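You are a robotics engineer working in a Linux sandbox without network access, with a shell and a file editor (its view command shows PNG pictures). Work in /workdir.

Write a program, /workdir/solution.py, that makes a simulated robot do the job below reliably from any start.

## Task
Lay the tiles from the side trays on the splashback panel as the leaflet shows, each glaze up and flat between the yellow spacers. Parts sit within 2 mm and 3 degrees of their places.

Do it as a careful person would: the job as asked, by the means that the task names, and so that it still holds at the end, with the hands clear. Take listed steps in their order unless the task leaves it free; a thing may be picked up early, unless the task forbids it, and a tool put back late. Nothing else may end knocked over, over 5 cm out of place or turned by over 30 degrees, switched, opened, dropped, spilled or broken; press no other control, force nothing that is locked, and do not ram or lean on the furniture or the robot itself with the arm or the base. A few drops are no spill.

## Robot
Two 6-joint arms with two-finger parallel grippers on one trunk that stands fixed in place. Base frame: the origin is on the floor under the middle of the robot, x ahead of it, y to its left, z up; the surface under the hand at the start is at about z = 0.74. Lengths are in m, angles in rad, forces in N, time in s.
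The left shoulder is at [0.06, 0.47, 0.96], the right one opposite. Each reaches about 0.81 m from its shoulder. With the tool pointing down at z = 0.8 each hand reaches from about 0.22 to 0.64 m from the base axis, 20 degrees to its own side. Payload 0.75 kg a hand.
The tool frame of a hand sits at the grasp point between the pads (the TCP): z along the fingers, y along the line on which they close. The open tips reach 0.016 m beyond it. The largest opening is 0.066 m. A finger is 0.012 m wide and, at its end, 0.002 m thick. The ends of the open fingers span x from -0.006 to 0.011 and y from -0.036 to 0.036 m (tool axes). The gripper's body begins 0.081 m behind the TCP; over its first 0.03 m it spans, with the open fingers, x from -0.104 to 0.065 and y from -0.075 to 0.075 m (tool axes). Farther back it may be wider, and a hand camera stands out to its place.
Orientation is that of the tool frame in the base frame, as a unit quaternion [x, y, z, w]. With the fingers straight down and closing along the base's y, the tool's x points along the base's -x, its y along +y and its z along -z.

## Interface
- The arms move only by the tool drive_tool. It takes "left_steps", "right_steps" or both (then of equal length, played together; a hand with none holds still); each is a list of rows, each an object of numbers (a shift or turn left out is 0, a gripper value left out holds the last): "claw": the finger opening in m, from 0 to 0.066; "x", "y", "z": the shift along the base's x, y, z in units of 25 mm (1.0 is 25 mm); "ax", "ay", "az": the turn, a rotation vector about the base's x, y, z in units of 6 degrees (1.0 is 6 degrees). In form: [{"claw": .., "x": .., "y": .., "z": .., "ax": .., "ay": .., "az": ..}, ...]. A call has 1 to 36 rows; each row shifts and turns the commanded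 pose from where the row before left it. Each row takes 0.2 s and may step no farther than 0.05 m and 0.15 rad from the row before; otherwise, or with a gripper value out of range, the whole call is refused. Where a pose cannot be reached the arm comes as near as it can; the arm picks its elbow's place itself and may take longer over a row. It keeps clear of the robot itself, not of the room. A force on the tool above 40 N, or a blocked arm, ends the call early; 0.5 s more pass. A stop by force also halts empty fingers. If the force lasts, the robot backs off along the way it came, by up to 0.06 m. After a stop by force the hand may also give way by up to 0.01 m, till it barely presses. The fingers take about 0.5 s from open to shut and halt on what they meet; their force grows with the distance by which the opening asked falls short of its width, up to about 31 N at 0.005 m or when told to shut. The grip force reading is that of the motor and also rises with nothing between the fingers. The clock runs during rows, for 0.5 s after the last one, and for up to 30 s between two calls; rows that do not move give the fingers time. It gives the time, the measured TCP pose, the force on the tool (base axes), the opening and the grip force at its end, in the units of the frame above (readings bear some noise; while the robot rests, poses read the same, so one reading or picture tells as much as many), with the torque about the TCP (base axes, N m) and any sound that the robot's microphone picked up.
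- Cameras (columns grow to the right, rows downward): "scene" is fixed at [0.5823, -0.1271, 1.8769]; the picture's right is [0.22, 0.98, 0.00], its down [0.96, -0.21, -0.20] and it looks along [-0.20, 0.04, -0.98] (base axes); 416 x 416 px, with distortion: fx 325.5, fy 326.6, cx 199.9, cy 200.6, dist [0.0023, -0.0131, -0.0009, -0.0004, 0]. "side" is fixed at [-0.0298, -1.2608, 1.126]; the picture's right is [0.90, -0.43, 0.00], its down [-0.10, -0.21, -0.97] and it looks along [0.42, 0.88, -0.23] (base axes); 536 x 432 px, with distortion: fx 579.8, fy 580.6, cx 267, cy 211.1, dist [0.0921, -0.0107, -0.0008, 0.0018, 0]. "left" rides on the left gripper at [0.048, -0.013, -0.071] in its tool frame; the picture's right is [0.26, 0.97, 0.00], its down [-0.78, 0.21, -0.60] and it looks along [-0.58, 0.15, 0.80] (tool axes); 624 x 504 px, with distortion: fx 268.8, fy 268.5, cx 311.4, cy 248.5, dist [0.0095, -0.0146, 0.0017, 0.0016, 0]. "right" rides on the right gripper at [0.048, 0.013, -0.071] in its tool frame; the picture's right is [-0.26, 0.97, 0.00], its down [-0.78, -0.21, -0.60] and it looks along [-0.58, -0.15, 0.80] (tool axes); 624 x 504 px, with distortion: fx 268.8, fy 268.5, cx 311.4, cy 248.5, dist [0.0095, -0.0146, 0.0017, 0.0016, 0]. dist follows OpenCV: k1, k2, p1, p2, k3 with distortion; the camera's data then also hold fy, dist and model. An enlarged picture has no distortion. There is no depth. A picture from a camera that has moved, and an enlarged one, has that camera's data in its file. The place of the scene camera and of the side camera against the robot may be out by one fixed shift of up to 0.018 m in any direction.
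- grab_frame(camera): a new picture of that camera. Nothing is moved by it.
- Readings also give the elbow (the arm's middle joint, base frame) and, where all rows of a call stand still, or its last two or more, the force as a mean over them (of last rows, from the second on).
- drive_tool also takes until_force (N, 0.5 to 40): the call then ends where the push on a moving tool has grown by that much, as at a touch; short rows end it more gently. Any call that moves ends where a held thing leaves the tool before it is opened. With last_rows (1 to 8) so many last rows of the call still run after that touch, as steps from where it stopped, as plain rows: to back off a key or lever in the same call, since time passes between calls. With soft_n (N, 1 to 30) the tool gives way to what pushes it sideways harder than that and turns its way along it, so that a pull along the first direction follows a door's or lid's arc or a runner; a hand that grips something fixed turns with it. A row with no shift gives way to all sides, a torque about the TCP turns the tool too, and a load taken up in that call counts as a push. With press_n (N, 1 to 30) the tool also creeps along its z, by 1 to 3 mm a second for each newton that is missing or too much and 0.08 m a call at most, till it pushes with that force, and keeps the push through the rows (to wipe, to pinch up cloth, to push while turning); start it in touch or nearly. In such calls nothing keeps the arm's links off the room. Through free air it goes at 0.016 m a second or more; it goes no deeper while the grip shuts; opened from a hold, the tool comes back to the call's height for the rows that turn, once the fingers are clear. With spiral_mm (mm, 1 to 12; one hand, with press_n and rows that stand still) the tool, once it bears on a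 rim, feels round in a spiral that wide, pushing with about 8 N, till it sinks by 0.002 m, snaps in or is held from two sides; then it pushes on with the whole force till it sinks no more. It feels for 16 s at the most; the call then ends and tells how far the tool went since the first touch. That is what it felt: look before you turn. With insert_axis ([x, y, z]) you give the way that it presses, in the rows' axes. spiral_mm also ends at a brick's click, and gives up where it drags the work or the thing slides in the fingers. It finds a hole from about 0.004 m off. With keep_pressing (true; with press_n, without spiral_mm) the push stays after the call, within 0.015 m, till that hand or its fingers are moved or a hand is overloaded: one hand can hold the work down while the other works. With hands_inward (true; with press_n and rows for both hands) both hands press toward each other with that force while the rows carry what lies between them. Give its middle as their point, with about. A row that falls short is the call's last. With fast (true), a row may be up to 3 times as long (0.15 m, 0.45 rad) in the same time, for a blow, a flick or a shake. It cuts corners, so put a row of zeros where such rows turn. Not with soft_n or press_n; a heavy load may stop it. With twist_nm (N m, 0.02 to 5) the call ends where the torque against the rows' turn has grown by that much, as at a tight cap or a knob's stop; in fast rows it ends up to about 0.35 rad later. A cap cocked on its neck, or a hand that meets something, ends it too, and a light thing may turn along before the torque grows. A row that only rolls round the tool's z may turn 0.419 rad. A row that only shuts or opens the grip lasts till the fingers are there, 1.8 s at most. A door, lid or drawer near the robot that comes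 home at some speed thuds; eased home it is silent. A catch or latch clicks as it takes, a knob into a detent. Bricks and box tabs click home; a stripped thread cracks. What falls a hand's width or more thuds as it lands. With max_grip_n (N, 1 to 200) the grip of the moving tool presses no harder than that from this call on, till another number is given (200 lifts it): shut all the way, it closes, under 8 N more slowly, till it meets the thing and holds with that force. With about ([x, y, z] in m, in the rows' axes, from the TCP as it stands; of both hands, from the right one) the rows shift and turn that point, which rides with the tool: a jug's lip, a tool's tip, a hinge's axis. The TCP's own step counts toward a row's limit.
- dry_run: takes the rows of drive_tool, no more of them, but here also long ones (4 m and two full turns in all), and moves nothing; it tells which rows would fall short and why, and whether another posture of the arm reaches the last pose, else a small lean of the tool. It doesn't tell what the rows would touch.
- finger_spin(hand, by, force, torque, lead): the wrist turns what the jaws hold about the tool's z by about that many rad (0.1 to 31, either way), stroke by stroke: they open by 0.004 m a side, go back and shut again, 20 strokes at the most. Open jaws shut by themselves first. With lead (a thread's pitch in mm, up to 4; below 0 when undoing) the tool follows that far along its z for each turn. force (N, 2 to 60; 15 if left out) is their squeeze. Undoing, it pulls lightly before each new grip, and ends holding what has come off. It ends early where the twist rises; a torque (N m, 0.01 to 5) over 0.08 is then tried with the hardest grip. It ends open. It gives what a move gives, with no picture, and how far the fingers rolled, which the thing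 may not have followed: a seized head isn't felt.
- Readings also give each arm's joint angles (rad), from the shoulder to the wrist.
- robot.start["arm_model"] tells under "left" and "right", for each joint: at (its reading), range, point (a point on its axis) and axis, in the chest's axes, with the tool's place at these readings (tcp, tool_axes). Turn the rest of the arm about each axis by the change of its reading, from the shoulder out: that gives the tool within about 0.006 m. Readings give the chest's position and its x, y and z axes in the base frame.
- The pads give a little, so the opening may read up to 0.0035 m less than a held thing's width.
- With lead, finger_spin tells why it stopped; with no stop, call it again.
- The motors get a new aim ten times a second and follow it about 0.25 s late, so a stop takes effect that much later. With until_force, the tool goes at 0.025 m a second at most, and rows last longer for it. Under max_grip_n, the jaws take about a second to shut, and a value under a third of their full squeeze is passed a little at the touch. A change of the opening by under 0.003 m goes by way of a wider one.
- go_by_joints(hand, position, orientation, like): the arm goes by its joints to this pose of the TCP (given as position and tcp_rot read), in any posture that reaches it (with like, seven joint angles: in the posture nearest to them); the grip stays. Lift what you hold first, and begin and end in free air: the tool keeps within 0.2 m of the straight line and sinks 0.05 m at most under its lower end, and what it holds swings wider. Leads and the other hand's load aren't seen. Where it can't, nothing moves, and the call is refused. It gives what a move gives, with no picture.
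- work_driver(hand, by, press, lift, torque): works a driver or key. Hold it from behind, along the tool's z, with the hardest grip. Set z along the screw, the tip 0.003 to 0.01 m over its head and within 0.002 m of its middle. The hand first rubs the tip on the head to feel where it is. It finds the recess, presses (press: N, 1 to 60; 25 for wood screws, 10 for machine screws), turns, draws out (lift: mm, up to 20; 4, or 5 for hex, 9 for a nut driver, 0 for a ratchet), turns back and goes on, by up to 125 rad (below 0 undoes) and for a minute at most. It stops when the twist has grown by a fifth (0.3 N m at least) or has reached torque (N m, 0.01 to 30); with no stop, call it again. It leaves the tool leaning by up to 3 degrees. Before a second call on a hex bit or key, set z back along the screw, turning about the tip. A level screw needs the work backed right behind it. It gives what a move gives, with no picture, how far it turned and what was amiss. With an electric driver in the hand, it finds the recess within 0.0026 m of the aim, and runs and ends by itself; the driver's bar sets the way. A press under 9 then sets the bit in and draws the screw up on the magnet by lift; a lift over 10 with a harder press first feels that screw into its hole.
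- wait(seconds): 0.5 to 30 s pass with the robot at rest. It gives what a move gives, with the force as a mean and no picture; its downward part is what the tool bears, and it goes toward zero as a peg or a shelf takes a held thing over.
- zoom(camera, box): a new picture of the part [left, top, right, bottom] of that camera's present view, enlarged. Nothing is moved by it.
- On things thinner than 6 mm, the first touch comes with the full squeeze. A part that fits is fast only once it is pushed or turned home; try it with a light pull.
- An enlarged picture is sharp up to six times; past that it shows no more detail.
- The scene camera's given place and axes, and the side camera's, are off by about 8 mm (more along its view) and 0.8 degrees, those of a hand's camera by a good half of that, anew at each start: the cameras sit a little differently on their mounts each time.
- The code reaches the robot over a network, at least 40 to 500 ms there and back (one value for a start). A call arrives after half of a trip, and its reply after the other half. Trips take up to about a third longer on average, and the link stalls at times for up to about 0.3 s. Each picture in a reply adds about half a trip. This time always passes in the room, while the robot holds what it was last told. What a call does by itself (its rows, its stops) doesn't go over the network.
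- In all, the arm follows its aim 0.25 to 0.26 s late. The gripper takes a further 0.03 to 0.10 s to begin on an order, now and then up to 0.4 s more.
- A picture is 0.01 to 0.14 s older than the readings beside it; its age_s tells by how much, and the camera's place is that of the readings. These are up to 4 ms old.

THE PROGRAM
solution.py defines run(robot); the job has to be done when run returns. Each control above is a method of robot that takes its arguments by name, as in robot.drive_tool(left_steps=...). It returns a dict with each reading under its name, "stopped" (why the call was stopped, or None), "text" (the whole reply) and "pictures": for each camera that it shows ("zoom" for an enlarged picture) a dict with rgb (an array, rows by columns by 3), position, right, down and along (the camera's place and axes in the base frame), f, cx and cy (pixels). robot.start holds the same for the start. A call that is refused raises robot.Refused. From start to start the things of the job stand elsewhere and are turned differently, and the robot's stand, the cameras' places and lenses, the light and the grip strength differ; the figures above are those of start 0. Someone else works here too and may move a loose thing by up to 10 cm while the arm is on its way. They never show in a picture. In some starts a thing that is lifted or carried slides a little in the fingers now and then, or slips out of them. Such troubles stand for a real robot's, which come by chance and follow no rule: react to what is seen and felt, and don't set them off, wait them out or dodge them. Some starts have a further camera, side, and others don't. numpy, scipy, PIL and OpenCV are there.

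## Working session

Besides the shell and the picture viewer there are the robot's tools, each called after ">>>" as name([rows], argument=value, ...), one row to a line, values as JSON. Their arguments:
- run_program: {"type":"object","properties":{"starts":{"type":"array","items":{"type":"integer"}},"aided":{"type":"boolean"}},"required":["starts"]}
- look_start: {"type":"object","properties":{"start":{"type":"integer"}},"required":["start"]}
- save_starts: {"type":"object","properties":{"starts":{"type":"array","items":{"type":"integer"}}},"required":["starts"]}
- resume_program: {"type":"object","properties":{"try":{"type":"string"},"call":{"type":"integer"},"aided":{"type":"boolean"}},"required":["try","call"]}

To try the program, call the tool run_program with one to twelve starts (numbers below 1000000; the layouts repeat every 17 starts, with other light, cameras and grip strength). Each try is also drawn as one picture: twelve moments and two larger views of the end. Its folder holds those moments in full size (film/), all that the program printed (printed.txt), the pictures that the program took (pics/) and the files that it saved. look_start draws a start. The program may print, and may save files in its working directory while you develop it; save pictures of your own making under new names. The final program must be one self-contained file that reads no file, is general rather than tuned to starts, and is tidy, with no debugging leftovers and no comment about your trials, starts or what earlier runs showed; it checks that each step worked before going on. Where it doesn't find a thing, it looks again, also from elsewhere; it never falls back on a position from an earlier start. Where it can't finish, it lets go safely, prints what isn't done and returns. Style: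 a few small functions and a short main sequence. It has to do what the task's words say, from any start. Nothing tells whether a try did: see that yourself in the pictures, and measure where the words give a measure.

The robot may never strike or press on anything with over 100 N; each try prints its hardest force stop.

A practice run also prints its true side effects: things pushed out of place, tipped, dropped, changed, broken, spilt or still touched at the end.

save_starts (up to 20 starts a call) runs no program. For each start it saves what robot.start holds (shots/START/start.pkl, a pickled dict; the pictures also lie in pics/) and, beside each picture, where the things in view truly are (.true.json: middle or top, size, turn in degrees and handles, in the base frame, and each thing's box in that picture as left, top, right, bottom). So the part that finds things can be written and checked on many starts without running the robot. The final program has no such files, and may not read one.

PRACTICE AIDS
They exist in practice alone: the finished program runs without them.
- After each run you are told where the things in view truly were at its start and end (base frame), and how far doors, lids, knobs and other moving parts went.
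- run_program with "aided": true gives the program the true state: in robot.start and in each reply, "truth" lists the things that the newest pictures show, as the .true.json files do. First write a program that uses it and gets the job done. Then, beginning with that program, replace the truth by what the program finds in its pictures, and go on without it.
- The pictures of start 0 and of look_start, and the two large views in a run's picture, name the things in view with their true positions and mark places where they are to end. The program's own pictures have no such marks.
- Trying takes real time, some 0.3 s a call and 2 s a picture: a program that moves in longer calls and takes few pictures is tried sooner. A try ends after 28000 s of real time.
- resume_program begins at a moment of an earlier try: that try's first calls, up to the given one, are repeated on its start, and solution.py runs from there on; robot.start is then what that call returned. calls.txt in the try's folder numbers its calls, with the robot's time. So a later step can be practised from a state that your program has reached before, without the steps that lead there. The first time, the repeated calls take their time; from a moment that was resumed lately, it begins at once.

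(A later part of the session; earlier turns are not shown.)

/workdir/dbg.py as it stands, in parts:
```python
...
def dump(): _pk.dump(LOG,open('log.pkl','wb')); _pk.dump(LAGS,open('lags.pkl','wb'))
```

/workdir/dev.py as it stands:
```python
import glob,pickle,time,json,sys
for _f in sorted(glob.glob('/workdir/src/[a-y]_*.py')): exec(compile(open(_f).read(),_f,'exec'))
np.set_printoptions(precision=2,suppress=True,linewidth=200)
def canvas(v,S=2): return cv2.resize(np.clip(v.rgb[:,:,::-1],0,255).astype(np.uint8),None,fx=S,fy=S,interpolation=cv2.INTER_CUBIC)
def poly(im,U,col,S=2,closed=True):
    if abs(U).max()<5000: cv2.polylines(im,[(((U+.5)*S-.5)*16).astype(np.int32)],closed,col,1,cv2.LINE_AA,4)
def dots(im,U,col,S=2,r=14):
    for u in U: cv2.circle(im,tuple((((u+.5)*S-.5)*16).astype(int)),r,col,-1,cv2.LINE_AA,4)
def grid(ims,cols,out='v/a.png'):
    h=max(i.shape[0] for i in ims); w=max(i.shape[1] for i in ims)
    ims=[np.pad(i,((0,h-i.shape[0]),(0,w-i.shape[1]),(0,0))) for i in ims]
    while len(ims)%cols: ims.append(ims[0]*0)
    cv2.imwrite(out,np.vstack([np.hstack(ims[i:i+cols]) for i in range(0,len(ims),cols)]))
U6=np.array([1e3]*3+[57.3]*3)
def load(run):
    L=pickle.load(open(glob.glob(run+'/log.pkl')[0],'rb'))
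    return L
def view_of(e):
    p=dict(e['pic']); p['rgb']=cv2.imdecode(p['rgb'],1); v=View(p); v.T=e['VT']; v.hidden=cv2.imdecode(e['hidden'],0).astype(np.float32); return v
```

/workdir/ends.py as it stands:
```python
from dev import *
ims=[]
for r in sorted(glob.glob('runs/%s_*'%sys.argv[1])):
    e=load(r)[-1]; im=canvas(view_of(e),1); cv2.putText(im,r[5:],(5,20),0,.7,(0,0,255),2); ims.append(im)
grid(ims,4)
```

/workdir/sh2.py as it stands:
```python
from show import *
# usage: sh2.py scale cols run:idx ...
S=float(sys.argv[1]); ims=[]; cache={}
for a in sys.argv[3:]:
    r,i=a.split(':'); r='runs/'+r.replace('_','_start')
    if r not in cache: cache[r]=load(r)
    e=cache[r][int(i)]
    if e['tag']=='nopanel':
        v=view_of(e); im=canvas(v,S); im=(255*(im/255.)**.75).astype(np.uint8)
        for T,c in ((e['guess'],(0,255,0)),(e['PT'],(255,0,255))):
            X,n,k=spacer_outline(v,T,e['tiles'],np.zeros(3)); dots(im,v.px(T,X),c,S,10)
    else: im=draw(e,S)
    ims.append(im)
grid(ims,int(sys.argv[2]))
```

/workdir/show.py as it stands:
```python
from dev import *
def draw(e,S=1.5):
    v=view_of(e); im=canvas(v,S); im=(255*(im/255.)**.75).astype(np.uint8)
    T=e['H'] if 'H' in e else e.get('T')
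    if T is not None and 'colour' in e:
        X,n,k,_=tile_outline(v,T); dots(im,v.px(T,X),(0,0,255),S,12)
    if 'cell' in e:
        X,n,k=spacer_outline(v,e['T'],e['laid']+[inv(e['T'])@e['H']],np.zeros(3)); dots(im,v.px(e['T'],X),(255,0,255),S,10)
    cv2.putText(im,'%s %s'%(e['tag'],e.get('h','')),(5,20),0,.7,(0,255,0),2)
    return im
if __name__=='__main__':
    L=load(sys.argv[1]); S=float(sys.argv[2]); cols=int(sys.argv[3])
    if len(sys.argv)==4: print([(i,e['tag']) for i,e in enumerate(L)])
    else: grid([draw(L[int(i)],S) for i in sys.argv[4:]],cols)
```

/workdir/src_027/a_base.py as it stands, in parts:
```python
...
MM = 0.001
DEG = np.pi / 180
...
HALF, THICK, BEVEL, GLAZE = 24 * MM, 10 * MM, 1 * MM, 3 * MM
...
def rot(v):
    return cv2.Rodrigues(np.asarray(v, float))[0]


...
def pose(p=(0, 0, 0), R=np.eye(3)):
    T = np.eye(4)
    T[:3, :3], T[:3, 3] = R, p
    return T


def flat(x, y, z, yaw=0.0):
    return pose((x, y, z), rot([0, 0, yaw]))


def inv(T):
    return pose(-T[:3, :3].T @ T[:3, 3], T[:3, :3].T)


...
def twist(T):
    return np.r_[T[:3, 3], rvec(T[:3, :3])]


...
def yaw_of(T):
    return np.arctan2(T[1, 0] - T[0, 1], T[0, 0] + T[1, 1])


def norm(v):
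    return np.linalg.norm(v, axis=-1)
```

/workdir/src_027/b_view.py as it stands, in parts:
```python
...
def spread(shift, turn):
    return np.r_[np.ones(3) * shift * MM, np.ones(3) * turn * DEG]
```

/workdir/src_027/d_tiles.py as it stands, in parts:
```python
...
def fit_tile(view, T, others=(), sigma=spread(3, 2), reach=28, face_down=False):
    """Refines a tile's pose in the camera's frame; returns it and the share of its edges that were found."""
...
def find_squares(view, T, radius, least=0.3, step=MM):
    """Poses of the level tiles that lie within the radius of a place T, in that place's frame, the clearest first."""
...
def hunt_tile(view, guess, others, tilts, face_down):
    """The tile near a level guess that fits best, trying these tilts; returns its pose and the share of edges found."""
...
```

```bash
cd /workdir && python3 sh2.py 0.9 3 028_82:218 028_82:225 028_82:242 028_82:256 028_82:264 028_82:265
```

```text
(no output)
```

View /workdir/v/a.png

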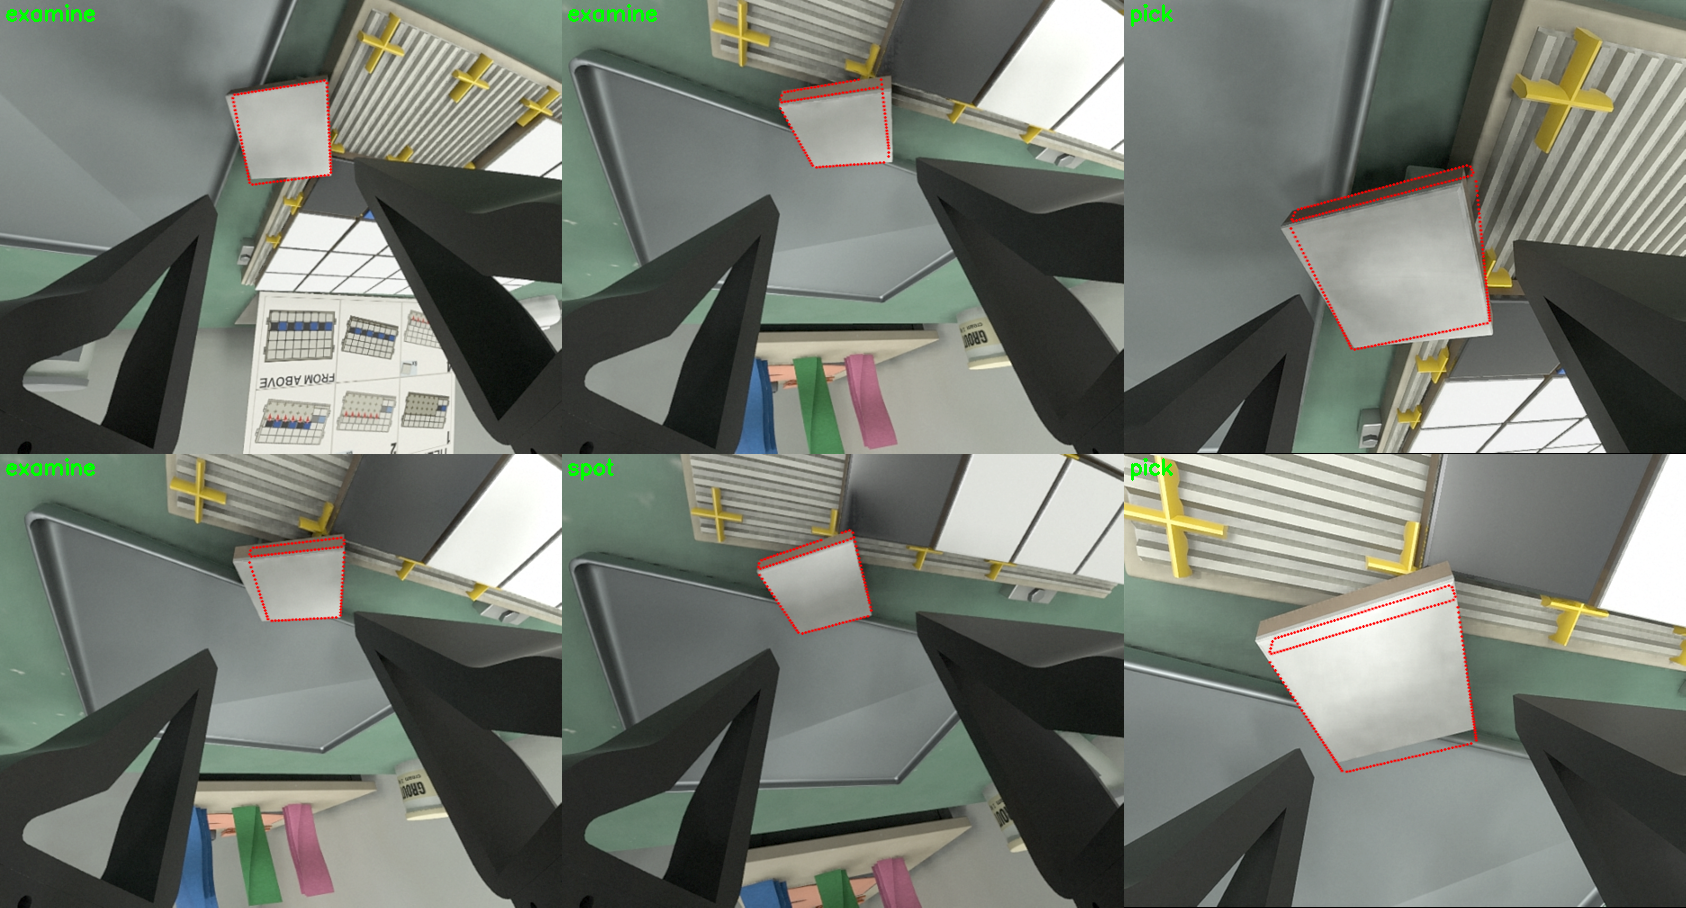

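```bash
cd /workdir && cat > t37.py <<'E'
from dev import *
E=[];P=[]
for r in sorted(glob.glob('runs/02[0-9]_start*')):
    if not glob.glob(r+'/log.pkl'): continue
    notes=[l for l in open(r+'/notes.txt')]
    ex=[float(l.split()[1]) for l in notes if l.startswith(' examine')]; pk=[float(l.split()[1]) for l in notes if l.startswith(' pick')]
    L=load(r)
    a=[(i,e) for i,e in enumerate(L) if e['tag']=='examine']; b=[(i,e) for i,e in enumerate(L) if e['tag']=='pick']
    if '022_start47' in r: a=a[:6]
    E+=[(r[5:],i,s,e) for (i,e),s in zip(a,ex)]; P+=[(r[5:],i,s,e) for (i,e),s in zip(b,pk) if s<.72]
print(len(E),len(P)); pickle.dump((E,P),open('/tmp/ex.pkl','wb'))
print(np.histogram([e[2] for e in E],[0,.5,.6,.7,.8,.9,1.01]))
E
python3 t37.py && cat > t38.py <<'E'
from dev import *
E,P=pickle.load(open('/tmp/ex.pkl','rb'))
def hunt2(view, guess, others, tilts, face_down):
    slants = {(0, 0)} | {(tilt * x, tilt * y) for tilt in tilts for x, y in ((1, 0), (-1, 0), (0, 1), (0, -1))}
    tries = []
    for slant, z in itertools.product(np.array(sorted(slants)), (-5 * MM, 5 * MM, 15*MM)):
        plane = guess @ pose((0, 0, z + HALF * np.sin(norm(slant))), rot([*slant, 0]))
        tries += [(score, plane @ flat(*T[:3, 3], (yaw_of(T) + np.pi / 4) % (np.pi / 2) - np.pi / 4))
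                  for T, score in find_squares(view, plane, 0.03, 0.15, 1.5 * MM)[:1]]
    starts = [guess] + [T for _, T in sorted(tries, key=lambda t: -t[0])[:8]]
    sigma = spread(4, 5)
    for keep in (4,2,1):
        fitted = [fit_tile(view, T, [inv(T) @ other for other in others], sigma, 18, face_down) for T in starts]
        fitted.sort(key=lambda f: -(f[1] - 0.05 * norm(f[0][:3, 3] - guess[:3, 3]) / 0.02))
        starts=[f[0] for f in fitted[:keep]]
    return fitted[0]
k=int(sys.argv[1]); tl=(12*DEG,26*DEG,42*DEG); t=0;n=0
for r,i,s,e in [x for j,x in enumerate(E) if x[2]<.93 or j%6==0][k::2]:
    v=view_of(e); fd=e['colour']=='bare'
    T1,s1=hunt_tile(v,e['T0'],(),tl,fd); t0=time.time(); T2,s2=hunt2(v,e['T0'],(),tl,fd); t+=time.time()-t0; n+=1
    d=twist(inv(T1)@T2)*U6
    if abs(s1-s2)>.04 or abs(d).max()>2.5: print(r,i,e['colour'],'%.2f %.2f'%(s1,s2),np.round(twist(inv(e['T0'])@T1)*U6),np.round(twist(inv(e['T0'])@T2)*U6))
print(n,t/n)
E
(OMP_NUM_THREADS=1 python3 t38.py 0 > /tmp/a & OMP_NUM_THREADS=1 python3 t38.py 1 > /tmp/b; wait); cat /tmp/a /tmp/b | sed -E 's/ +/ /g; s/\. / /g' | sort
```

```text
113 20
(array([ 1,  1,  3, 12,  6, 90]), array([0.  , 0.5 , 0.6 , 0.7 , 0.8 , 0.9 , 1.01]))
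020_start22 176 white 0.64 0.67 [-1 0 0 1 -0 0.] [-2 1 2 7 -1 1.]
020_start25 98 black 1.00 0.93 [ 1 2 -4 -0 1 0.] [ 2 2 -6 -1 -0 0.]
022_start47 108 black 0.91 0.98 [-1 3 2 16 2 2.] [-2 3 4 19 3 3.]
022_start47 121 black 0.88 0.97 [13 6 3 15 2 -0.] [11 6 6 20 3 2.]
022_start47 18 white 0.91 0.76 [ -0 2 5 1 -23 3.] [ 1 2 5 -1 -14 2.]
026_start45 124 blue 0.76 0.71 [ 5 -1 11 -2 -43 -8.] [ 5 -2 8 -7 -28 -10.]
026_start45 130 blue 0.92 0.86 [ -0 2 13 26 -0 -10.] [ 2 2 10 27 -4 -10.]
026_start47 19 white 0.91 0.96 [ 2 -2 15 3 31 -6.] [ 5 -4 11 4 30 -5.]
026_start54 87 blue 0.89 0.86 [-3 -1 -1 0 3 1.] [-2 -1 -3 -3 1 -0.]
028_start82 218 white 0.68 0.84 [ 12 4 12 1 -28 -7.] [ 6 5 16 9 -11 -4.]
028_start82 225 white 0.59 0.98 [ 4 1 10 13 10 -0.] [-1 4 17 11 15 -2.]
028_start82 232 white 0.70 0.86 [ 12 4 11 1 -27 -7.] [ 5 5 17 9 -9 -4.]
028_start82 240 white 0.97 0.90 [ 15 -3 19 13 -11 -4.] [ 15 -3 18 9 -11 -6.]
028_start82 249 white 1.00 0.77 [ 15 -1 19 14 -12 -5.] [ 14 -0 21 10 -10 -6.]
028_start82 256 white 0.60 1.00 [13 12 2 11 7 -4.] [ 2 9 17 12 15 -3.]
21 1.7386661029997326
22 1.7401685389605435
```

```bash
cd /workdir && wc -l src/*.py && cat src/d_tiles.py && cat t38.py
```

```text
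   65 src/a_base.py
  123 src/b_view.py
  144 src/c_panel.py
  163 src/d_tiles.py
  272 src/e_arm.py
  151 src/f_site.py
  120 src/g_plan.py
  370 src/h_job.py
 1408 total


# ---------------------------------------------------------------- tiles

def ring(half, z):
    return np.array([[1, 1, 0], [-1, 1, 0], [-1, -1, 0], [1, -1, 0]]) * half + [0, 0, z]


BODY = np.r_[ring(HALF, 0), ring(HALF, THICK - BEVEL), ring(HALF - BEVEL, THICK)]
OVER = pose((0, 0, THICK), rot([np.pi, 0, 0]))
TOP_EDGE, FOOT_EDGE, GLAZE_EDGE = range(3)


def tile_outline(view, T, others=()):
    """Visible points on a tile's outline and on the lower border of its glaze, with normals, kinds and edge numbers."""
    hull = hull_of(view.px(T, BODY))
    pairs, glaze, eye = np.c_[hull, np.roll(hull, -1)], ring(HALF, THICK - GLAZE), inv(T)[:3, 3]
    borders = np.stack([np.roll(glaze, -1, 0), glaze], 1)
    side_pixels = (borders.mean(1)[:, :2] @ eye[:2] / HALF - HALF) * THICK * view.f[0] / (eye @ eye)
    borders = borders[side_pixels > 2.5]
    foot = (pairs.min(1) < 4) & (len(borders) > 0)
    outline = np.where(foot[:, None, None], np.minimum(BODY, [1, 1, THICK - GLAZE])[pairs], BODY[pairs])
    kinds = np.r_[np.where(foot & (eye[2] > 0), FOOT_EDGE, TOP_EDGE), np.full(len(borders), GLAZE_EDGE)]
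    X, k, n = edge_points(view, T, np.r_[outline, borders], 4.0)
    kind, uv = kinds[k], view.px(T, X)
    away = np.where((kind == GLAZE_EDGE)[:, None], view.px(T, X - [0, 0, MM]) - uv, n)
    n = n * np.sign((away * n).sum(1))[:, None]
    keep = view.sees(uv) & ~behind_tiles(T, X, others, -0.3 * MM)
    keep &= (kind == TOP_EDGE) | (sample(view.spacer_mask, uv) == 0)
    return X[keep], n[keep], kind[keep], k[keep]


def tile_edges(view, T, others, reach):
    """Outline points, normals, offsets along them and how much each offset looks like that edge (0 to 1)."""
    X, n, kind, edge = tile_outline(view, T, others)
    if len(X) < 25:
        return None
    s, slope = slopes(view.tones, view.px(T, X), n, reach)
    order = np.arange(len(X))
    near = (edge[:, None] == edge) & (abs(order[:, None] - order) <= 3)
    slope = np.tensordot(near / near.sum(1, keepdims=True), slope, 1)
    strength = np.maximum(np.choose(kind[:, None], [norm(slope), -slope[..., 1], slope[..., 1]]), 0)
    return X, n, s, strength ** 1.5 / (strength ** 1.5 + 14 ** 1.5)


def search_tile(view, T, others, sigma, reach):
    """The pose near T on which most edges agree, out of many that are drawn through a few of them and then improved."""
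    edges = tile_edges(view, T, others, reach)
    if edges is None:
        return T
    X, n, s, strength = edges
    J, dice, points = jacobian(view, T, X, n) * sigma, np.random.default_rng(0), np.arange(len(X))
    strength = strength * ((strength >= np.roll(strength, 1, 1)) & (strength > np.roll(strength, -1, 1)))
    odds, moves = np.cumsum(strength ** 3 + 1e-9, 1), [np.zeros((1, 6))]
    for count in (2, 3, 4, 5, 6, 8):
        rows = dice.integers(len(X), size=(400, count))
        offsets = s[(odds[rows] < dice.random(rows.shape + (1,)) * odds[rows, -1:]).sum(2)]
        Jt = J[rows].transpose(0, 2, 1)
        moves.append(np.linalg.solve(Jt @ J[rows] + np.eye(6), Jt @ offsets[..., None])[..., 0])
    moves = np.concatenate(moves)
    for width, keep in ((8, 500), (6, 200), (4, 60), (3, 20), (2, 1)):
        steps = np.arange(-width, width + 1)
        windows = np.lib.stride_tricks.sliding_window_view(np.pad(strength, ((0, 0), (width, width))), len(steps), 1)
        windows = windows * (1 - 0.7 * (steps / width) ** 2)
        columns = np.clip(np.rint((moves @ J.T - s[0]) * 2).astype(int), 0, len(s) - 1)
        weights = windows.max(2)[points, columns]
        best = np.argsort(0.012 * (moves ** 2).sum(1) - weights.mean(1))[:keep]
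        offsets = (s + steps[windows.argmax(2)] / 2)[points, columns[best]]
        Jt = J.T * weights[best, None] ** 2 / width
        moves = np.linalg.solve(Jt @ J + np.eye(6), Jt @ offsets[..., None])[..., 0]
    return T @ untwist(moves[0] * sigma)


def fit_tile(view, T, others=(), sigma=spread(3, 2), reach=28, face_down=False):
    """Refines a tile's pose in the camera's frame; returns it and the share of its edges that were found."""
    if face_down:
        T, share = fit_tile(view, T @ OVER, [OVER @ other for other in others], sigma, reach)
        return T @ OVER, share
    prior, T = T, search_tile(view, T, others, sigma, reach)
    for reach in (4, 2.5, 2):
        edges = tile_edges(view, T, others, reach)
        if edges is None:
            return prior, 0.0
        X, n, s, strength = edges
        offset, weight = peaks(s, strength)
        goal = view.px(T, X) + offset[:, None] * n
        T, miss = align(view, T, X, n, goal, weight ** 2, reach / 2.5, prior, sigma)
    return T, ((abs(miss) < 1.2) & (weight > 0.25)).mean()


def border_shows(view, T):
    """Whether the border of the glaze is where the pose has it; unlike the outline, it shows on any background."""
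    edges, border = tile_edges(view, T, (), 2), tile_outline(view, T)[2] == GLAZE_EDGE
    if edges is None or not border.any():
        return False
    offset, weight = peaks(*edges[2:])
    return ((abs(offset) < 1.2) & (weight > 0.25))[border].mean() > 0.7


def square_scores(image, known, step):
    """For a picture from above: how well each pixel fits as the middle of a tile's top, and at which turn."""
    size, half = len(image), HALF / step
    smooth = cv2.GaussianBlur(image, (0, 0), 0.8)
    gx, gy = cv2.Sobel(smooth, -1, 1, 0), cv2.Sobel(smooth, -1, 0, 1)
    level = 12 + 0.25 * cv2.blur(smooth.max(2), (5, 5))
    length, middle = int(1.7 * half) | 1, ((size - 1) / 2,) * 2
    best, turns = np.zeros((2, size, size), np.float32)
    for degrees in range(0, 90, 3):
        c, s = np.cos(degrees * DEG), np.sin(degrees * DEG)
        across = [np.abs(g).max(2) / 4 for g in (float(c) * gx + float(s) * gy, float(c) * gy - float(s) * gx)]
        turn = cv2.getRotationMatrix2D(middle, degrees, 1)
        seen = cv2.warpAffine(known, turn, (size, size))
        sides, insides = [], []
        for axis, box in enumerate([(1, length), (length, 1)]):
            edge = np.maximum(across[axis] - 2 * across[1 - axis], 0)
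            edge = cv2.warpAffine(edge / (edge + 0.4 * level), turn, (size, size)) * seen
            line = (cv2.blur(edge, box) + 0.02) / (cv2.blur(seen, box) + 0.1)
            sides += [np.roll(line, sign * round(half), 1 - axis) for sign in (-1, 1)]
            insides.append(cv2.blur(edge, (length - 4, length - 4)))
        score = np.prod(sides, 0) ** 0.25 - 1.5 * np.maximum(*insides)
        score = cv2.warpAffine(score, turn, (size, size), flags=cv2.WARP_INVERSE_MAP | cv2.INTER_LINEAR)
        turns[score > best] = degrees * DEG
        best = np.maximum(best, score)
    return best, turns


def find_squares(view, T, radius, least=0.3, step=MM):
    """Poses of the level tiles that lie within the radius of a place T, in that place's frame, the clearest first."""
    count = round((radius + 1.5 * HALF) / step)
    y, x = np.mgrid[-count:count + 1, -count:count + 1] * step
    X = np.stack([x, y, np.full_like(x, THICK)], -1)
    uv = view.px(T, X)
    known = cv2.erode((view.sees(uv) & (apply(T, X)[..., 2] > 0.02)).astype(np.float32), np.ones((3, 3)))
    score, turns = square_scores(sample(view.rgb, uv), known, step)
    score[np.hypot(x, y) > radius] = 0
    found = []
    while score.max() > least:
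        at = np.unravel_index(score.argmax(), score.shape)
        found.append((flat(x[at], y[at], 0, turns[at]), score[at]))
        score[np.hypot(x - x[at], y - y[at]) < 1.6 * HALF] = 0
    return found


def hunt_tile(view, guess, others, tilts, face_down):
    """The tile near a level guess that fits best, trying these tilts; returns its pose and the share of edges found."""
    slants = {(0, 0)} | {(tilt * x, tilt * y) for tilt in tilts for x, y in ((1, 0), (-1, 0), (0, 1), (0, -1))}
    tries = []
    for slant, z in itertools.product(np.array(sorted(slants)), (-5 * MM, 5 * MM) if tilts else (-7 * MM, 0, 7 * MM)):
        plane = guess @ pose((0, 0, z + HALF * np.sin(norm(slant))), rot([*slant, 0]))
        tries += [(score, plane @ flat(*T[:3, 3], (yaw_of(T) + np.pi / 4) % (np.pi / 2) - np.pi / 4))
                  for T, score in find_squares(view, plane, 0.03, 0.15, 1.5 * MM)[:1]]
    starts = [guess] + [T for _, T in sorted(tries, key=lambda t: -t[0])[:6]]
    sigma = spread(4, 5 if tilts else 3)
    fitted = [fit_tile(view, T, [inv(T) @ other for other in others], sigma, 18, face_down) for T in starts]
    return max(fitted, key=lambda f: f[1] - 0.05 * norm(f[0][:3, 3] - guess[:3, 3]) / 0.02)


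def glaze_of(view, T):
    """The median colour of what shows of a tile's top."""
    grid = np.linspace(-0.8, 0.8, 9) * HALF
    uv = view.px(T, [[x, y, THICK] for x in grid for y in grid])
    seen = view.sees(uv)
    return np.median(sample(view.rgb, uv[seen] if seen.any() else uv), 0) + 1
from dev import *
E,P=pickle.load(open('/tmp/ex.pkl','rb'))
def hunt2(view, guess, others, tilts, face_down):
    slants = {(0, 0)} | {(tilt * x, tilt * y) for tilt in tilts for x, y in ((1, 0), (-1, 0), (0, 1), (0, -1))}
    tries = []
    for slant, z in itertools.product(np.array(sorted(slants)), (-5 * MM, 5 * MM, 15*MM)):
        plane = guess @ pose((0, 0, z + HALF * np.sin(norm(slant))), rot([*slant, 0]))
        tries += [(score, plane @ flat(*T[:3, 3], (yaw_of(T) + np.pi / 4) % (np.pi / 2) - np.pi / 4))
                  for T, score in find_squares(view, plane, 0.03, 0.15, 1.5 * MM)[:1]]
    starts = [guess] + [T for _, T in sorted(tries, key=lambda t: -t[0])[:8]]
    sigma = spread(4, 5)
    for keep in (4,2,1):
        fitted = [fit_tile(view, T, [inv(T) @ other for other in others], sigma, 18, face_down) for T in starts]
        fitted.sort(key=lambda f: -(f[1] - 0.05 * norm(f[0][:3, 3] - guess[:3, 3]) / 0.02))
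        starts=[f[0] for f in fitted[:keep]]
    return fitted[0]
k=int(sys.argv[1]); tl=(12*DEG,26*DEG,42*DEG); t=0;n=0
for r,i,s,e in [x for j,x in enumerate(E) if x[2]<.93 or j%6==0][k::2]:
    v=view_of(e); fd=e['colour']=='bare'
    T1,s1=hunt_tile(v,e['T0'],(),tl,fd); t0=time.time(); T2,s2=hunt2(v,e['T0'],(),tl,fd); t+=time.time()-t0; n+=1
    d=twist(inv(T1)@T2)*U6
    if abs(s1-s2)>.04 or abs(d).max()>2.5: print(r,i,e['colour'],'%.2f %.2f'%(s1,s2),np.round(twist(inv(e['T0'])@T1)*U6),np.round(twist(inv(e['T0'])@T2)*U6))
print(n,t/n)
```

```bash
cd /workdir && cat src/h_job.py
```

```text
# ---------------------------------------------------------------- handling

OPEN, LOOSE, SHUT = 0.058, 0.0508, 0.040
BISCUIT = np.array([1, 0.94, 0.74])
# How far a tile may be expected off its pose: in a firm grip, sliding in the grip, and between the spacers.
FIRM = np.array([0.15 * MM] * 3 + [0.2 * DEG] * 3)
SLIDING = np.array([4 * MM, 0.2 * MM, 3 * MM, 0.6 * DEG, 6 * DEG, 0.4 * DEG])
SEATED = np.array([0.7 * MM] * 3 + [0.4 * DEG, 0.4 * DEG, 0.6 * DEG])


def corner_misses(place, T):
    """How far the lower corners of a tile at T lie from those of a tile at the place, in the place's axes."""
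    return apply(inv(place) @ T, ring(HALF, 0)) - ring(HALF, 0)


def sight_panel(site, arm, view, near, others=()):
    """Finds the spacers and joints around a point of the panel, corrects the arm by them and returns the panel seen."""
    guess, laid = inv(view.T) @ site.panel, site.laid_poses()
    fitted = fit_panel(view, guess, laid, others, near)
    if fitted[1] < 0.85:
        starts = [guess @ pose((x, y, 0)) for x, y in itertools.product((0, -6 * MM, 6 * MM), repeat=2)]
        starts.append(match_spacers(view, guess, laid + list(others), near, 0.02))
        fitted = max((fit_panel(view, start, laid, others, near) for start in starts), key=lambda f: f[1])
    T, share = fitted
    view.note = "panel %.2f %s" % (share, getattr(view, "shares", 0))  #DBG
    if share < 0.65:
        rec("nopanel", view, PT=T, guess=inv(view.T) @ site.panel, tiles=laid + list(others), near=near); say(view.note)  #DBG
        raise Trouble("the spacers were not seen")
    arm.learn(site.panel, T)
    return T


def side_colour(view, T):
    """A tile's colour from the near rim of its glaze, where no lamp is mirrored, against the biscuit below it."""
    side = np.linspace([-HALF, -0.6 * HALF, 0], [-HALF, 0.6 * HALF, 0], 30)
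    rim, body = (np.median(sample(view.rgb, view.px(T, side + [0, 0, z * MM])), 0) + 1 for z in (8.1, 4.5))
    top = glaze_of(view, T)
    view.note2 = rim.round(), body.round(), top.round()  #DBG
    if top[2] / top[0] < min(0.85, 1.13 * body[2] / body[0]):
        return BARE
    red, green, blue = rim / body * BISCUIT
    return "blue" if blue - (red + green) / 2 > 0.22 else "white" if green > 1.03 else "black"


def examine(site, arm, tile, place, grip):
    """Looks how a stray tile lies; one that has come to lie in a cell of its colour counts as laid."""
    arm.travel(raised(hover_over(place, grip), 0.01), OPEN)
    view = arm.look(None)
    others = [inv(view.T) @ T for T in site.obstacles(tile) if apart(T, place) > 0.04]
    T, share = hunt_tile(view, inv(view.T) @ place, others, (12 * DEG, 26 * DEG, 42 * DEG), tile.face_down)
    rec("examine", view, T0=inv(view.T) @ place, T=T, colour=tile.colour); say(" examine %.2f" % share, twist(inv(place) @ view.T @ T) * U6)  #DBG
    if share < 0.7:
        tile.failed.append(yaw_of(place))
        raise Trouble("a stray tile was not made out")
    if site.over_panel(place[:3, 3]):
        near = apply(inv(site.panel), place[:3, 3])
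        view.T = site.panel @ inv(sight_panel(site, arm, view, near, [inv(site.panel) @ view.T @ T]))
    tile.place, tile.examined = view.T @ T, True
    say("  on panel", twist(inv(site.panel) @ tile.place) * U6)  #DBG
    cell = site.cell_under(tile.shown)
    if cell in site.open_cells() and tile.colour == site.colours[cell]:
        from_the_front = raised(site.panel @ cell_pose(cell) @ grip, 0.03)
        if arm.room(from_the_front) > 0:
            arm.travel(from_the_front)
        if is_seated(site, arm, cell):
            site.enter(tile, cell)


def spot_tile(site, arm, tile, place):
    """Finds the tile from above it, and corrects the arm by it."""
    view = arm.look(None)
    guess = inv(view.T) @ place
    T, share = hunt_tile(view, guess, (), (), tile.face_down)
    off, unknown = twist(inv(guess) @ T), min(norm(q - arm.q) for q, _ in arm.fixes)
    rec("spot", view, T0=guess, T=T, colour=0); say(" spot %.2f" % share, off * U6, "%.2f" % unknown)  #DBG
    moved = norm(off[:2]) > (10 + 15 * unknown) * MM and not site.fresh
    if share < 0.7 or moved or norm(off[3:]) > 10 * DEG:
        raise Trouble("a tile is not where it was")
    arm.learn(place, T)
    site.fresh = False


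def sight_tile(site, arm, tile, place):
    """Finds the tile between the fingers and corrects the arm by it; returns the picture and the tile's pose in it."""
    view = arm.look()
    neighbours = [inv(place) @ T for T in site.obstacles(tile) if 0.04 < apart(T, place) < 0.1]
    T, share = fit_tile(view, inv(view.T) @ place, neighbours, spread(2, 1.2), 18, tile.face_down)
    rec("pick", view, T0=inv(view.T) @ place, T=T, colour=tile.colour); say(" pick %.2f" % share, twist(inv(view.T @ T) @ place) * U6, side_colour(view, T), *view.note2, arm.reading[arm.name + "_force"])  #DBG
    if share < 0.65:
        raise Trouble("a tile was lost from sight")
    arm.learn(place, T)
    return view, T


def approach(site, arm, tile, place, grip):
    """Brings the open fingers just above a tile; tells whether its colour has only now been seen from near."""
    tile.examined = False
    arm.travel(hover_over(place, grip), OPEN)
    spot_tile(site, arm, tile, place)
    arm.settle(raised(place @ grip, 0.011))
    view, T = sight_tile(site, arm, tile, place)
    tile.examined = tile.stray
    if tile.known > FROM_AFAR:
        return False
    tile.colour, tile.known = side_colour(view, T), FROM_NEAR
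    return True


def reach_down(site, arm, tile, place, grip):
    """Brings the open fingers down beside a tile; returns the tool's pose as seen, in the tile's frame."""
    for leeway in (1.5 * MM, 2 * MM, 2.5 * MM):
        arm.settle(place @ grip, 4)
        reached = inv(arm.mount @ sight_tile(site, arm, tile, place)[1])
        if apart(reached, grip) < 2.5 * MM and abs(reached[2, 3] - grip[2, 3]) < leeway:
            return reached
        if arm.blocked():
            break
    raise Trouble("the fingers did not get down beside a tile")


def pick(site, arm, tile, place, grip):
    """Grips the tile under the fingers by the top of two sides, and lifts it."""
    taken = twist(inv(grip) @ reach_down(site, arm, tile, place, grip)) * [1, 0, 1, 0, 1, 0]
    arm.tile, arm.held = tile, inv(grip @ untwist(taken) @ arm.mount)
    arm.grip(SHUT)
    if not arm.holds():
        arm.grip(OPEN)
        raise Trouble("the fingers did not close on a tile")
    arm.lift(carry_rise(place))
    view = arm.look()
    arm.held = held_tile(arm, view, FIRM * [2, 3, 2, 3, 2, 3])
    tile.colour, tile.known, tile.failed = side_colour(view, arm.held), IN_HAND, []


def held_tile(arm, view, sigma=FIRM):
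    """The pose of the held tile in the camera's frame: as before, unless the picture shows that it slid."""
    if not arm.holds():
        raise Trouble("a tile slipped out of the fingers")
    T, share = fit_tile(view, arm.held, (), sigma, 6, arm.tile.face_down)
    slid, better = fit_tile(view, arm.held, (), SLIDING, 45, arm.tile.face_down) if share < 0.9 else (T, 0)
    in_place = border_shows(view, T @ OVER if arm.tile.face_down else T)
    if better > max(share + 0.15, 0.9 if in_place else 0):
        T, share = slid, better
    rec("held", view, T0=arm.held, T=T, colour=0); say("  held %.2f %.2f" % (share, better), twist(inv(arm.held) @ T) * U6, "depth %.1f" % (grip_depth(inv(arm.mount @ T)) * 1e3), arm.width)  #DBG
    if share < 0.4 and not in_place:
        raise Trouble("the held tile was not seen")
    return T


def set_down(site, arm):
    """Leaves the held tile on the table."""
    tile, spot = arm.tile, site.free_spot(arm.tile)
    goal = spot @ inv(arm.mount @ arm.held)
    arm.travel(raised(goal, carry_rise(spot)))
    arm.settle(raised(goal, -2 * MM), rise=0.015)
    arm.grip(OPEN)
    tile.place = tile.shown = spot
    tile.stray = tile.examined = True
    arm.lift(0.05)


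def turn_over(site, arm):
    """Lets the held tile tip over onto the table, and looks where it has come to lie."""
    goal = site.turning_pose(arm.tile, arm.side) @ inv(arm.mount @ arm.held)
    arm.lift(0.025)
    arm.travel(raised(goal, 0.04))
    arm.settle(goal, rise=0.015)
    rec("turn", arm.look(None)); say(" turn", twist(inv(goal) @ arm.true_pose()) * U6, arm.q, arm.reading[arm.name + "_force"])  #DBG
    arm.grip(OPEN)
    site.loose.remove(arm.tile)
    arm.lift(0.05)
    arm.park()
    site.survey()


def is_seated(site, arm, cell):
    """Looks whether a tile lies flat in the cell: its edges have to fit that about as well as any tilted pose."""
    view, C = arm.look(), cell_pose(cell)
    panel = sight_panel(site, arm, view, C[:3, 3], [C])
    neighbours = [inv(C) @ T for T in site.laid_poses()]
    T, share = fit_tile(view, panel @ C, neighbours, SEATED, 10)
    tilted_share = fit_tile(view, panel @ C, neighbours, spread(3, 4))[1]
    rec("laid", view, T=panel, H=T, colour=0, cell=cell, laid=site.laid_poses()); say(" laid %.2f %.2f" % (share, tilted_share), view.note, twist(inv(panel @ C) @ T) * U6, side_colour(view, T))  #DBG
    return share > max(0.7, tilted_share - 0.15) and abs(corner_misses(panel @ C, T)).max() < 1.6 * MM


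def sight_held(site, arm, cell, place):
    """How far the held tile's lower corners are seen to be beside and above a place over the cell."""
    view = arm.look()
    now = held_tile(arm, view)
    if norm(twist(inv(arm.held) @ now) / FIRM) > 4:
        arm.held = now
    panel = sight_panel(site, arm, view, cell_pose(cell)[:3, 3], [inv(site.panel) @ view.T @ now])
    misses = corner_misses(panel @ place, now) @ place[:3, :3].T
    LOG.pop(); rec("lay", view, T=panel, H=now, colour=0, cell=cell, laid=site.laid_poses()); say(" lay z %.1f roll %.0f" % (place[2, 3] * 1e3, place[2, 1] / DEG), view.note, twist(inv(panel @ place) @ now) * U6, "aside %.2f above %.1f" % (abs(misses[:, :2]).max() * 1e3, misses[:, 2].max() * 1e3), arm.reading[arm.name + "_force"], "%.3f" % arm.q[1])  #DBG
    return abs(misses[:, :2]).max(), misses[:, 2].max()


def lower_into(site, arm, cell):
    """Lowers the held tile step by step, till it is seen to be between the spacers."""
    C, roll = cell_pose(cell), 0.0
    for step in range(12):
        grip = inv(arm.mount @ arm.held)
        low = max(grip_depth(grip) - 1.8 * MM, 2.5 * MM)
        needed = least_roll(site, arm, raised(site.panel @ C, low), grip, 12 * DEG, 4 * MM if step < 3 else 0)
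        if needed is None or low > 6 * MM:
            raise Trouble("a tile cannot be laid as it is held")
        roll = max(roll, needed, key=abs)
        place = tipped(raised(C, (CARRY_Z - BED_Z, 0.012, low)[min(step, 2)]), roll)
        if step == 0:
            arm.travel(site.panel @ place @ grip)
        else:
            arm.settle(site.panel @ place @ grip, min(step, 2))
        aside, above = sight_held(site, arm, cell, place)
        if step > 1 and (aside < 0.8 * MM and above < 3 * MM or aside < 1.1 * MM and low + above < 4.2 * MM):
            return
    raise Trouble("a tile did not go between the spacers")


def lay(site, arm, cell):
    lower_into(site, arm, cell)
    arm.grip(LOOSE)
    arm.lift(0.025)
    if not is_seated(site, arm, cell):
        raise Trouble("a tile does not lie flat")
    site.enter(arm.tile, cell)


# ---------------------------------------------------------------- the job

def check_camera(site, arm):
    """Finds how the hand's camera sits, with the bare table behind the fingers."""
    front = site.free_spot()[0, 3]
    for dx, y, z in ((-0.08, 0.1, 0.83), (-0.06, 0.16, 0.86), (-0.1, 0.02, 0.82)):
        arm.travel(pose((max(front + dx, 0.27), y * arm.side, z), tool_turn(0, 0)))
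        if arm.calibrate():
            return
    raise Trouble("the fingers of the %s hand were not seen" % arm.name)


def take_bearings(site, arm):
    """Finds where the hand really is by the whole pattern of the spacers, while no new tile covers them."""
    for row, column, height in ((0, 3 + arm.side, 0.10), (-1, 3 + 2 * arm.side, 0.08), (1, 3 + arm.side, 0.09)):
        arm.travel(site.panel @ cell_pose((row, column)) @ pose((0, 0, height), tool_turn(0, 28 * DEG)))
        view, near = arm.look(None), cell_pose((1, column))[:3, 3]
        view.T = site.panel @ inv(match_spacers(view, inv(view.T) @ site.panel, site.laid_poses(), near, 0.061))
        try:
            sight_panel(site, arm, view, near)
        except Trouble:
            continue
        say("first fix", arm.name, view.note, arm.errors * 1e3)  #DBG
        arm.bearings = list(arm.recent)
        return arm.park()
    raise Trouble("the %s hand's camera did not find the panel" % arm.name)


def search_closely(site, arm, colour):
    """Looks over the table with the hand's camera for a tile that the scene camera does not show."""
    for x, y in ((0.42, 0.48), (0.54, 0.48), (0.66, 0.48), (0.66, 0.31), (0.53, 0.31), (0.4, 0.3), (0.35, 0.1)):
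        middle = flat(x, y * arm.side, TRAY_Z)
        arm.travel(middle @ pose((-0.1, 0, 0.17), tool_turn(0, 22 * DEG)), OPEN)
        for _, place, _ in site.squares(arm.look(None), middle, 0.15):
            say("  close", twist(place)[:2] * 1e3, "%.0f" % min(apart(place, other) * 1e3 for other in site.obstacles()))  #DBG
            if all(apart(place, other) > 0.045 for other in site.obstacles()):
                site.loose.append(Tile(place, colour, stray=True))
    arm.park()


def leaflet(site):
    """The cells and their colours in the leaflet's order (white row, band, white row), each row from the middle out."""
    blue_first = site.shown.get((1, 6)) == "blue" != site.shown.get((1, 7))
    band = ["blue", "black"] if blue_first else ["black", "blue"]
    columns = sorted(range(6), key=lambda column: abs((site.panel @ cell_pose((2, column)))[1, 3]))
    return {(row, column): band[column % 2] if row == 1 else "white" for row in (2, 1, 0) for column in columns}


def bring_tile(site, arms, cell):
    """One move toward filling a cell."""
    arm, tile, place, grip, direct = next_move(site, arms, cell, site.colours[cell])
    wanted = BARE if tile.face_down else site.colours[cell]
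    say("MOVE", cell, wanted, arm.name, "direct" if direct else "stage", twist(place)[[0, 1, 5]] * [1e3, 1e3, 57.3], "lean %.0f back %.0f" % (np.arccos(-grip[2, 2]) / DEG, apply(grip, [0.004, 0, TIP_Z])[0] * -1e3), "t", max(a.reading["clock"] for a in arms))  #DBG
    for other in arms:
        if other is not arm:
            other.park()
    if tile.stray and not tile.examined:
        return examine(site, arm, tile, place, grip)
    tile.failed.append(yaw_of(place))
    if approach(site, arm, tile, place, grip) and tile.colour != wanted and not site.over_panel(place[:3, 3], 0.01):
        tile.failed = []
        return arm.lift(0.03)
    pick(site, arm, tile, place, grip)
    if not direct or tile.colour != wanted:
        set_down(site, arm)
    elif tile.face_down:
        turn_over(site, arm)
    else:
        lay(site, arm, cell)


def clear_hands(site, arms):
    """Empties the hands and takes them out of the way."""
    for arm, _ in itertools.product(arms, range(3)):
        with contextlib.suppress(Trouble):
            if arm.holds():
                arm.lift(0.025)
                set_down(site, arm)
            arm.park()


def look_again(site, arms, colour):
    """Finds the tiles anew: with the scene camera and, if that shows none for this colour, with those of the hands."""
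    clear_hands(site, arms)
    site.survey()
    for arm in () if site.tiles_for(colour) else arms:
        with contextlib.suppress(Trouble):
            search_closely(site, arm, colour)


def fill(site, arms, cell):
    """Brings a tile into the cell, trying again where a step fails."""
    failures = 0
    for _ in range(16):
        if cell in site.laid or failures > 6:
            return
        try:
            bring_tile(site, arms, cell)
        except Trouble as trouble:  #DBG
            say("TROUBLE", trouble, max(a.reading["clock"] for a in arms)); print(cell, str(trouble)[:50]); dump()  #DBG
#REL        except Trouble:
            failures, site.patience = failures + 1, site.patience - 1
            if site.patience < 0:
                raise
            look_again(site, arms, site.colours[cell])
            for arm in arms if failures % 3 == 0 else ():
                arm.forget()


def lay_all(site, arms):
    """Fills the cells in their order, and goes over them again while the scene camera shows an open one."""
    for _ in range(3):
        for cell in site.open_cells():
            fill(site, arms, cell)
        clear_hands(site, arms)
        site.survey()
        if site.loose:
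            site.laid -= set(site.colours) - set(site.shown)
        if not site.open_cells():
            return


def run(robot):
    site, arms = Site(robot), [Arm(robot, "right"), Arm(robot, "left")]
    try:
        clear_hands(site, arms)
        site.locate_panel()
        say("panel", twist(site.panel) * U6)  #DBG
        for arm in arms:
            check_camera(site, arm)
            take_bearings(site, arm)
        site.survey()
        site.colours = leaflet(site)
        lay_all(site, arms)
    except (Trouble, robot.Refused) as trouble:
        clear_hands(site, arms)
        print("Not done: %d tiles are not laid, as %s." % (40 - len(site.laid), trouble))
    for cell in site.open_cells():
        print("Not done: the %s tile of row %d, column %d." % (site.colours[cell], *cell))
    print("laid", len(site.laid) - 22); rec("end", site.overview(apply(site.panel, [.08, .16, 0]), .2)); dump()  #DBG
```

```bash
cd /workdir && python3 ends.py 028 && ls -la v/a.png
```

```text
-rw-r--r-- 1 agent agent 3552973 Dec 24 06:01 v/a.png
```

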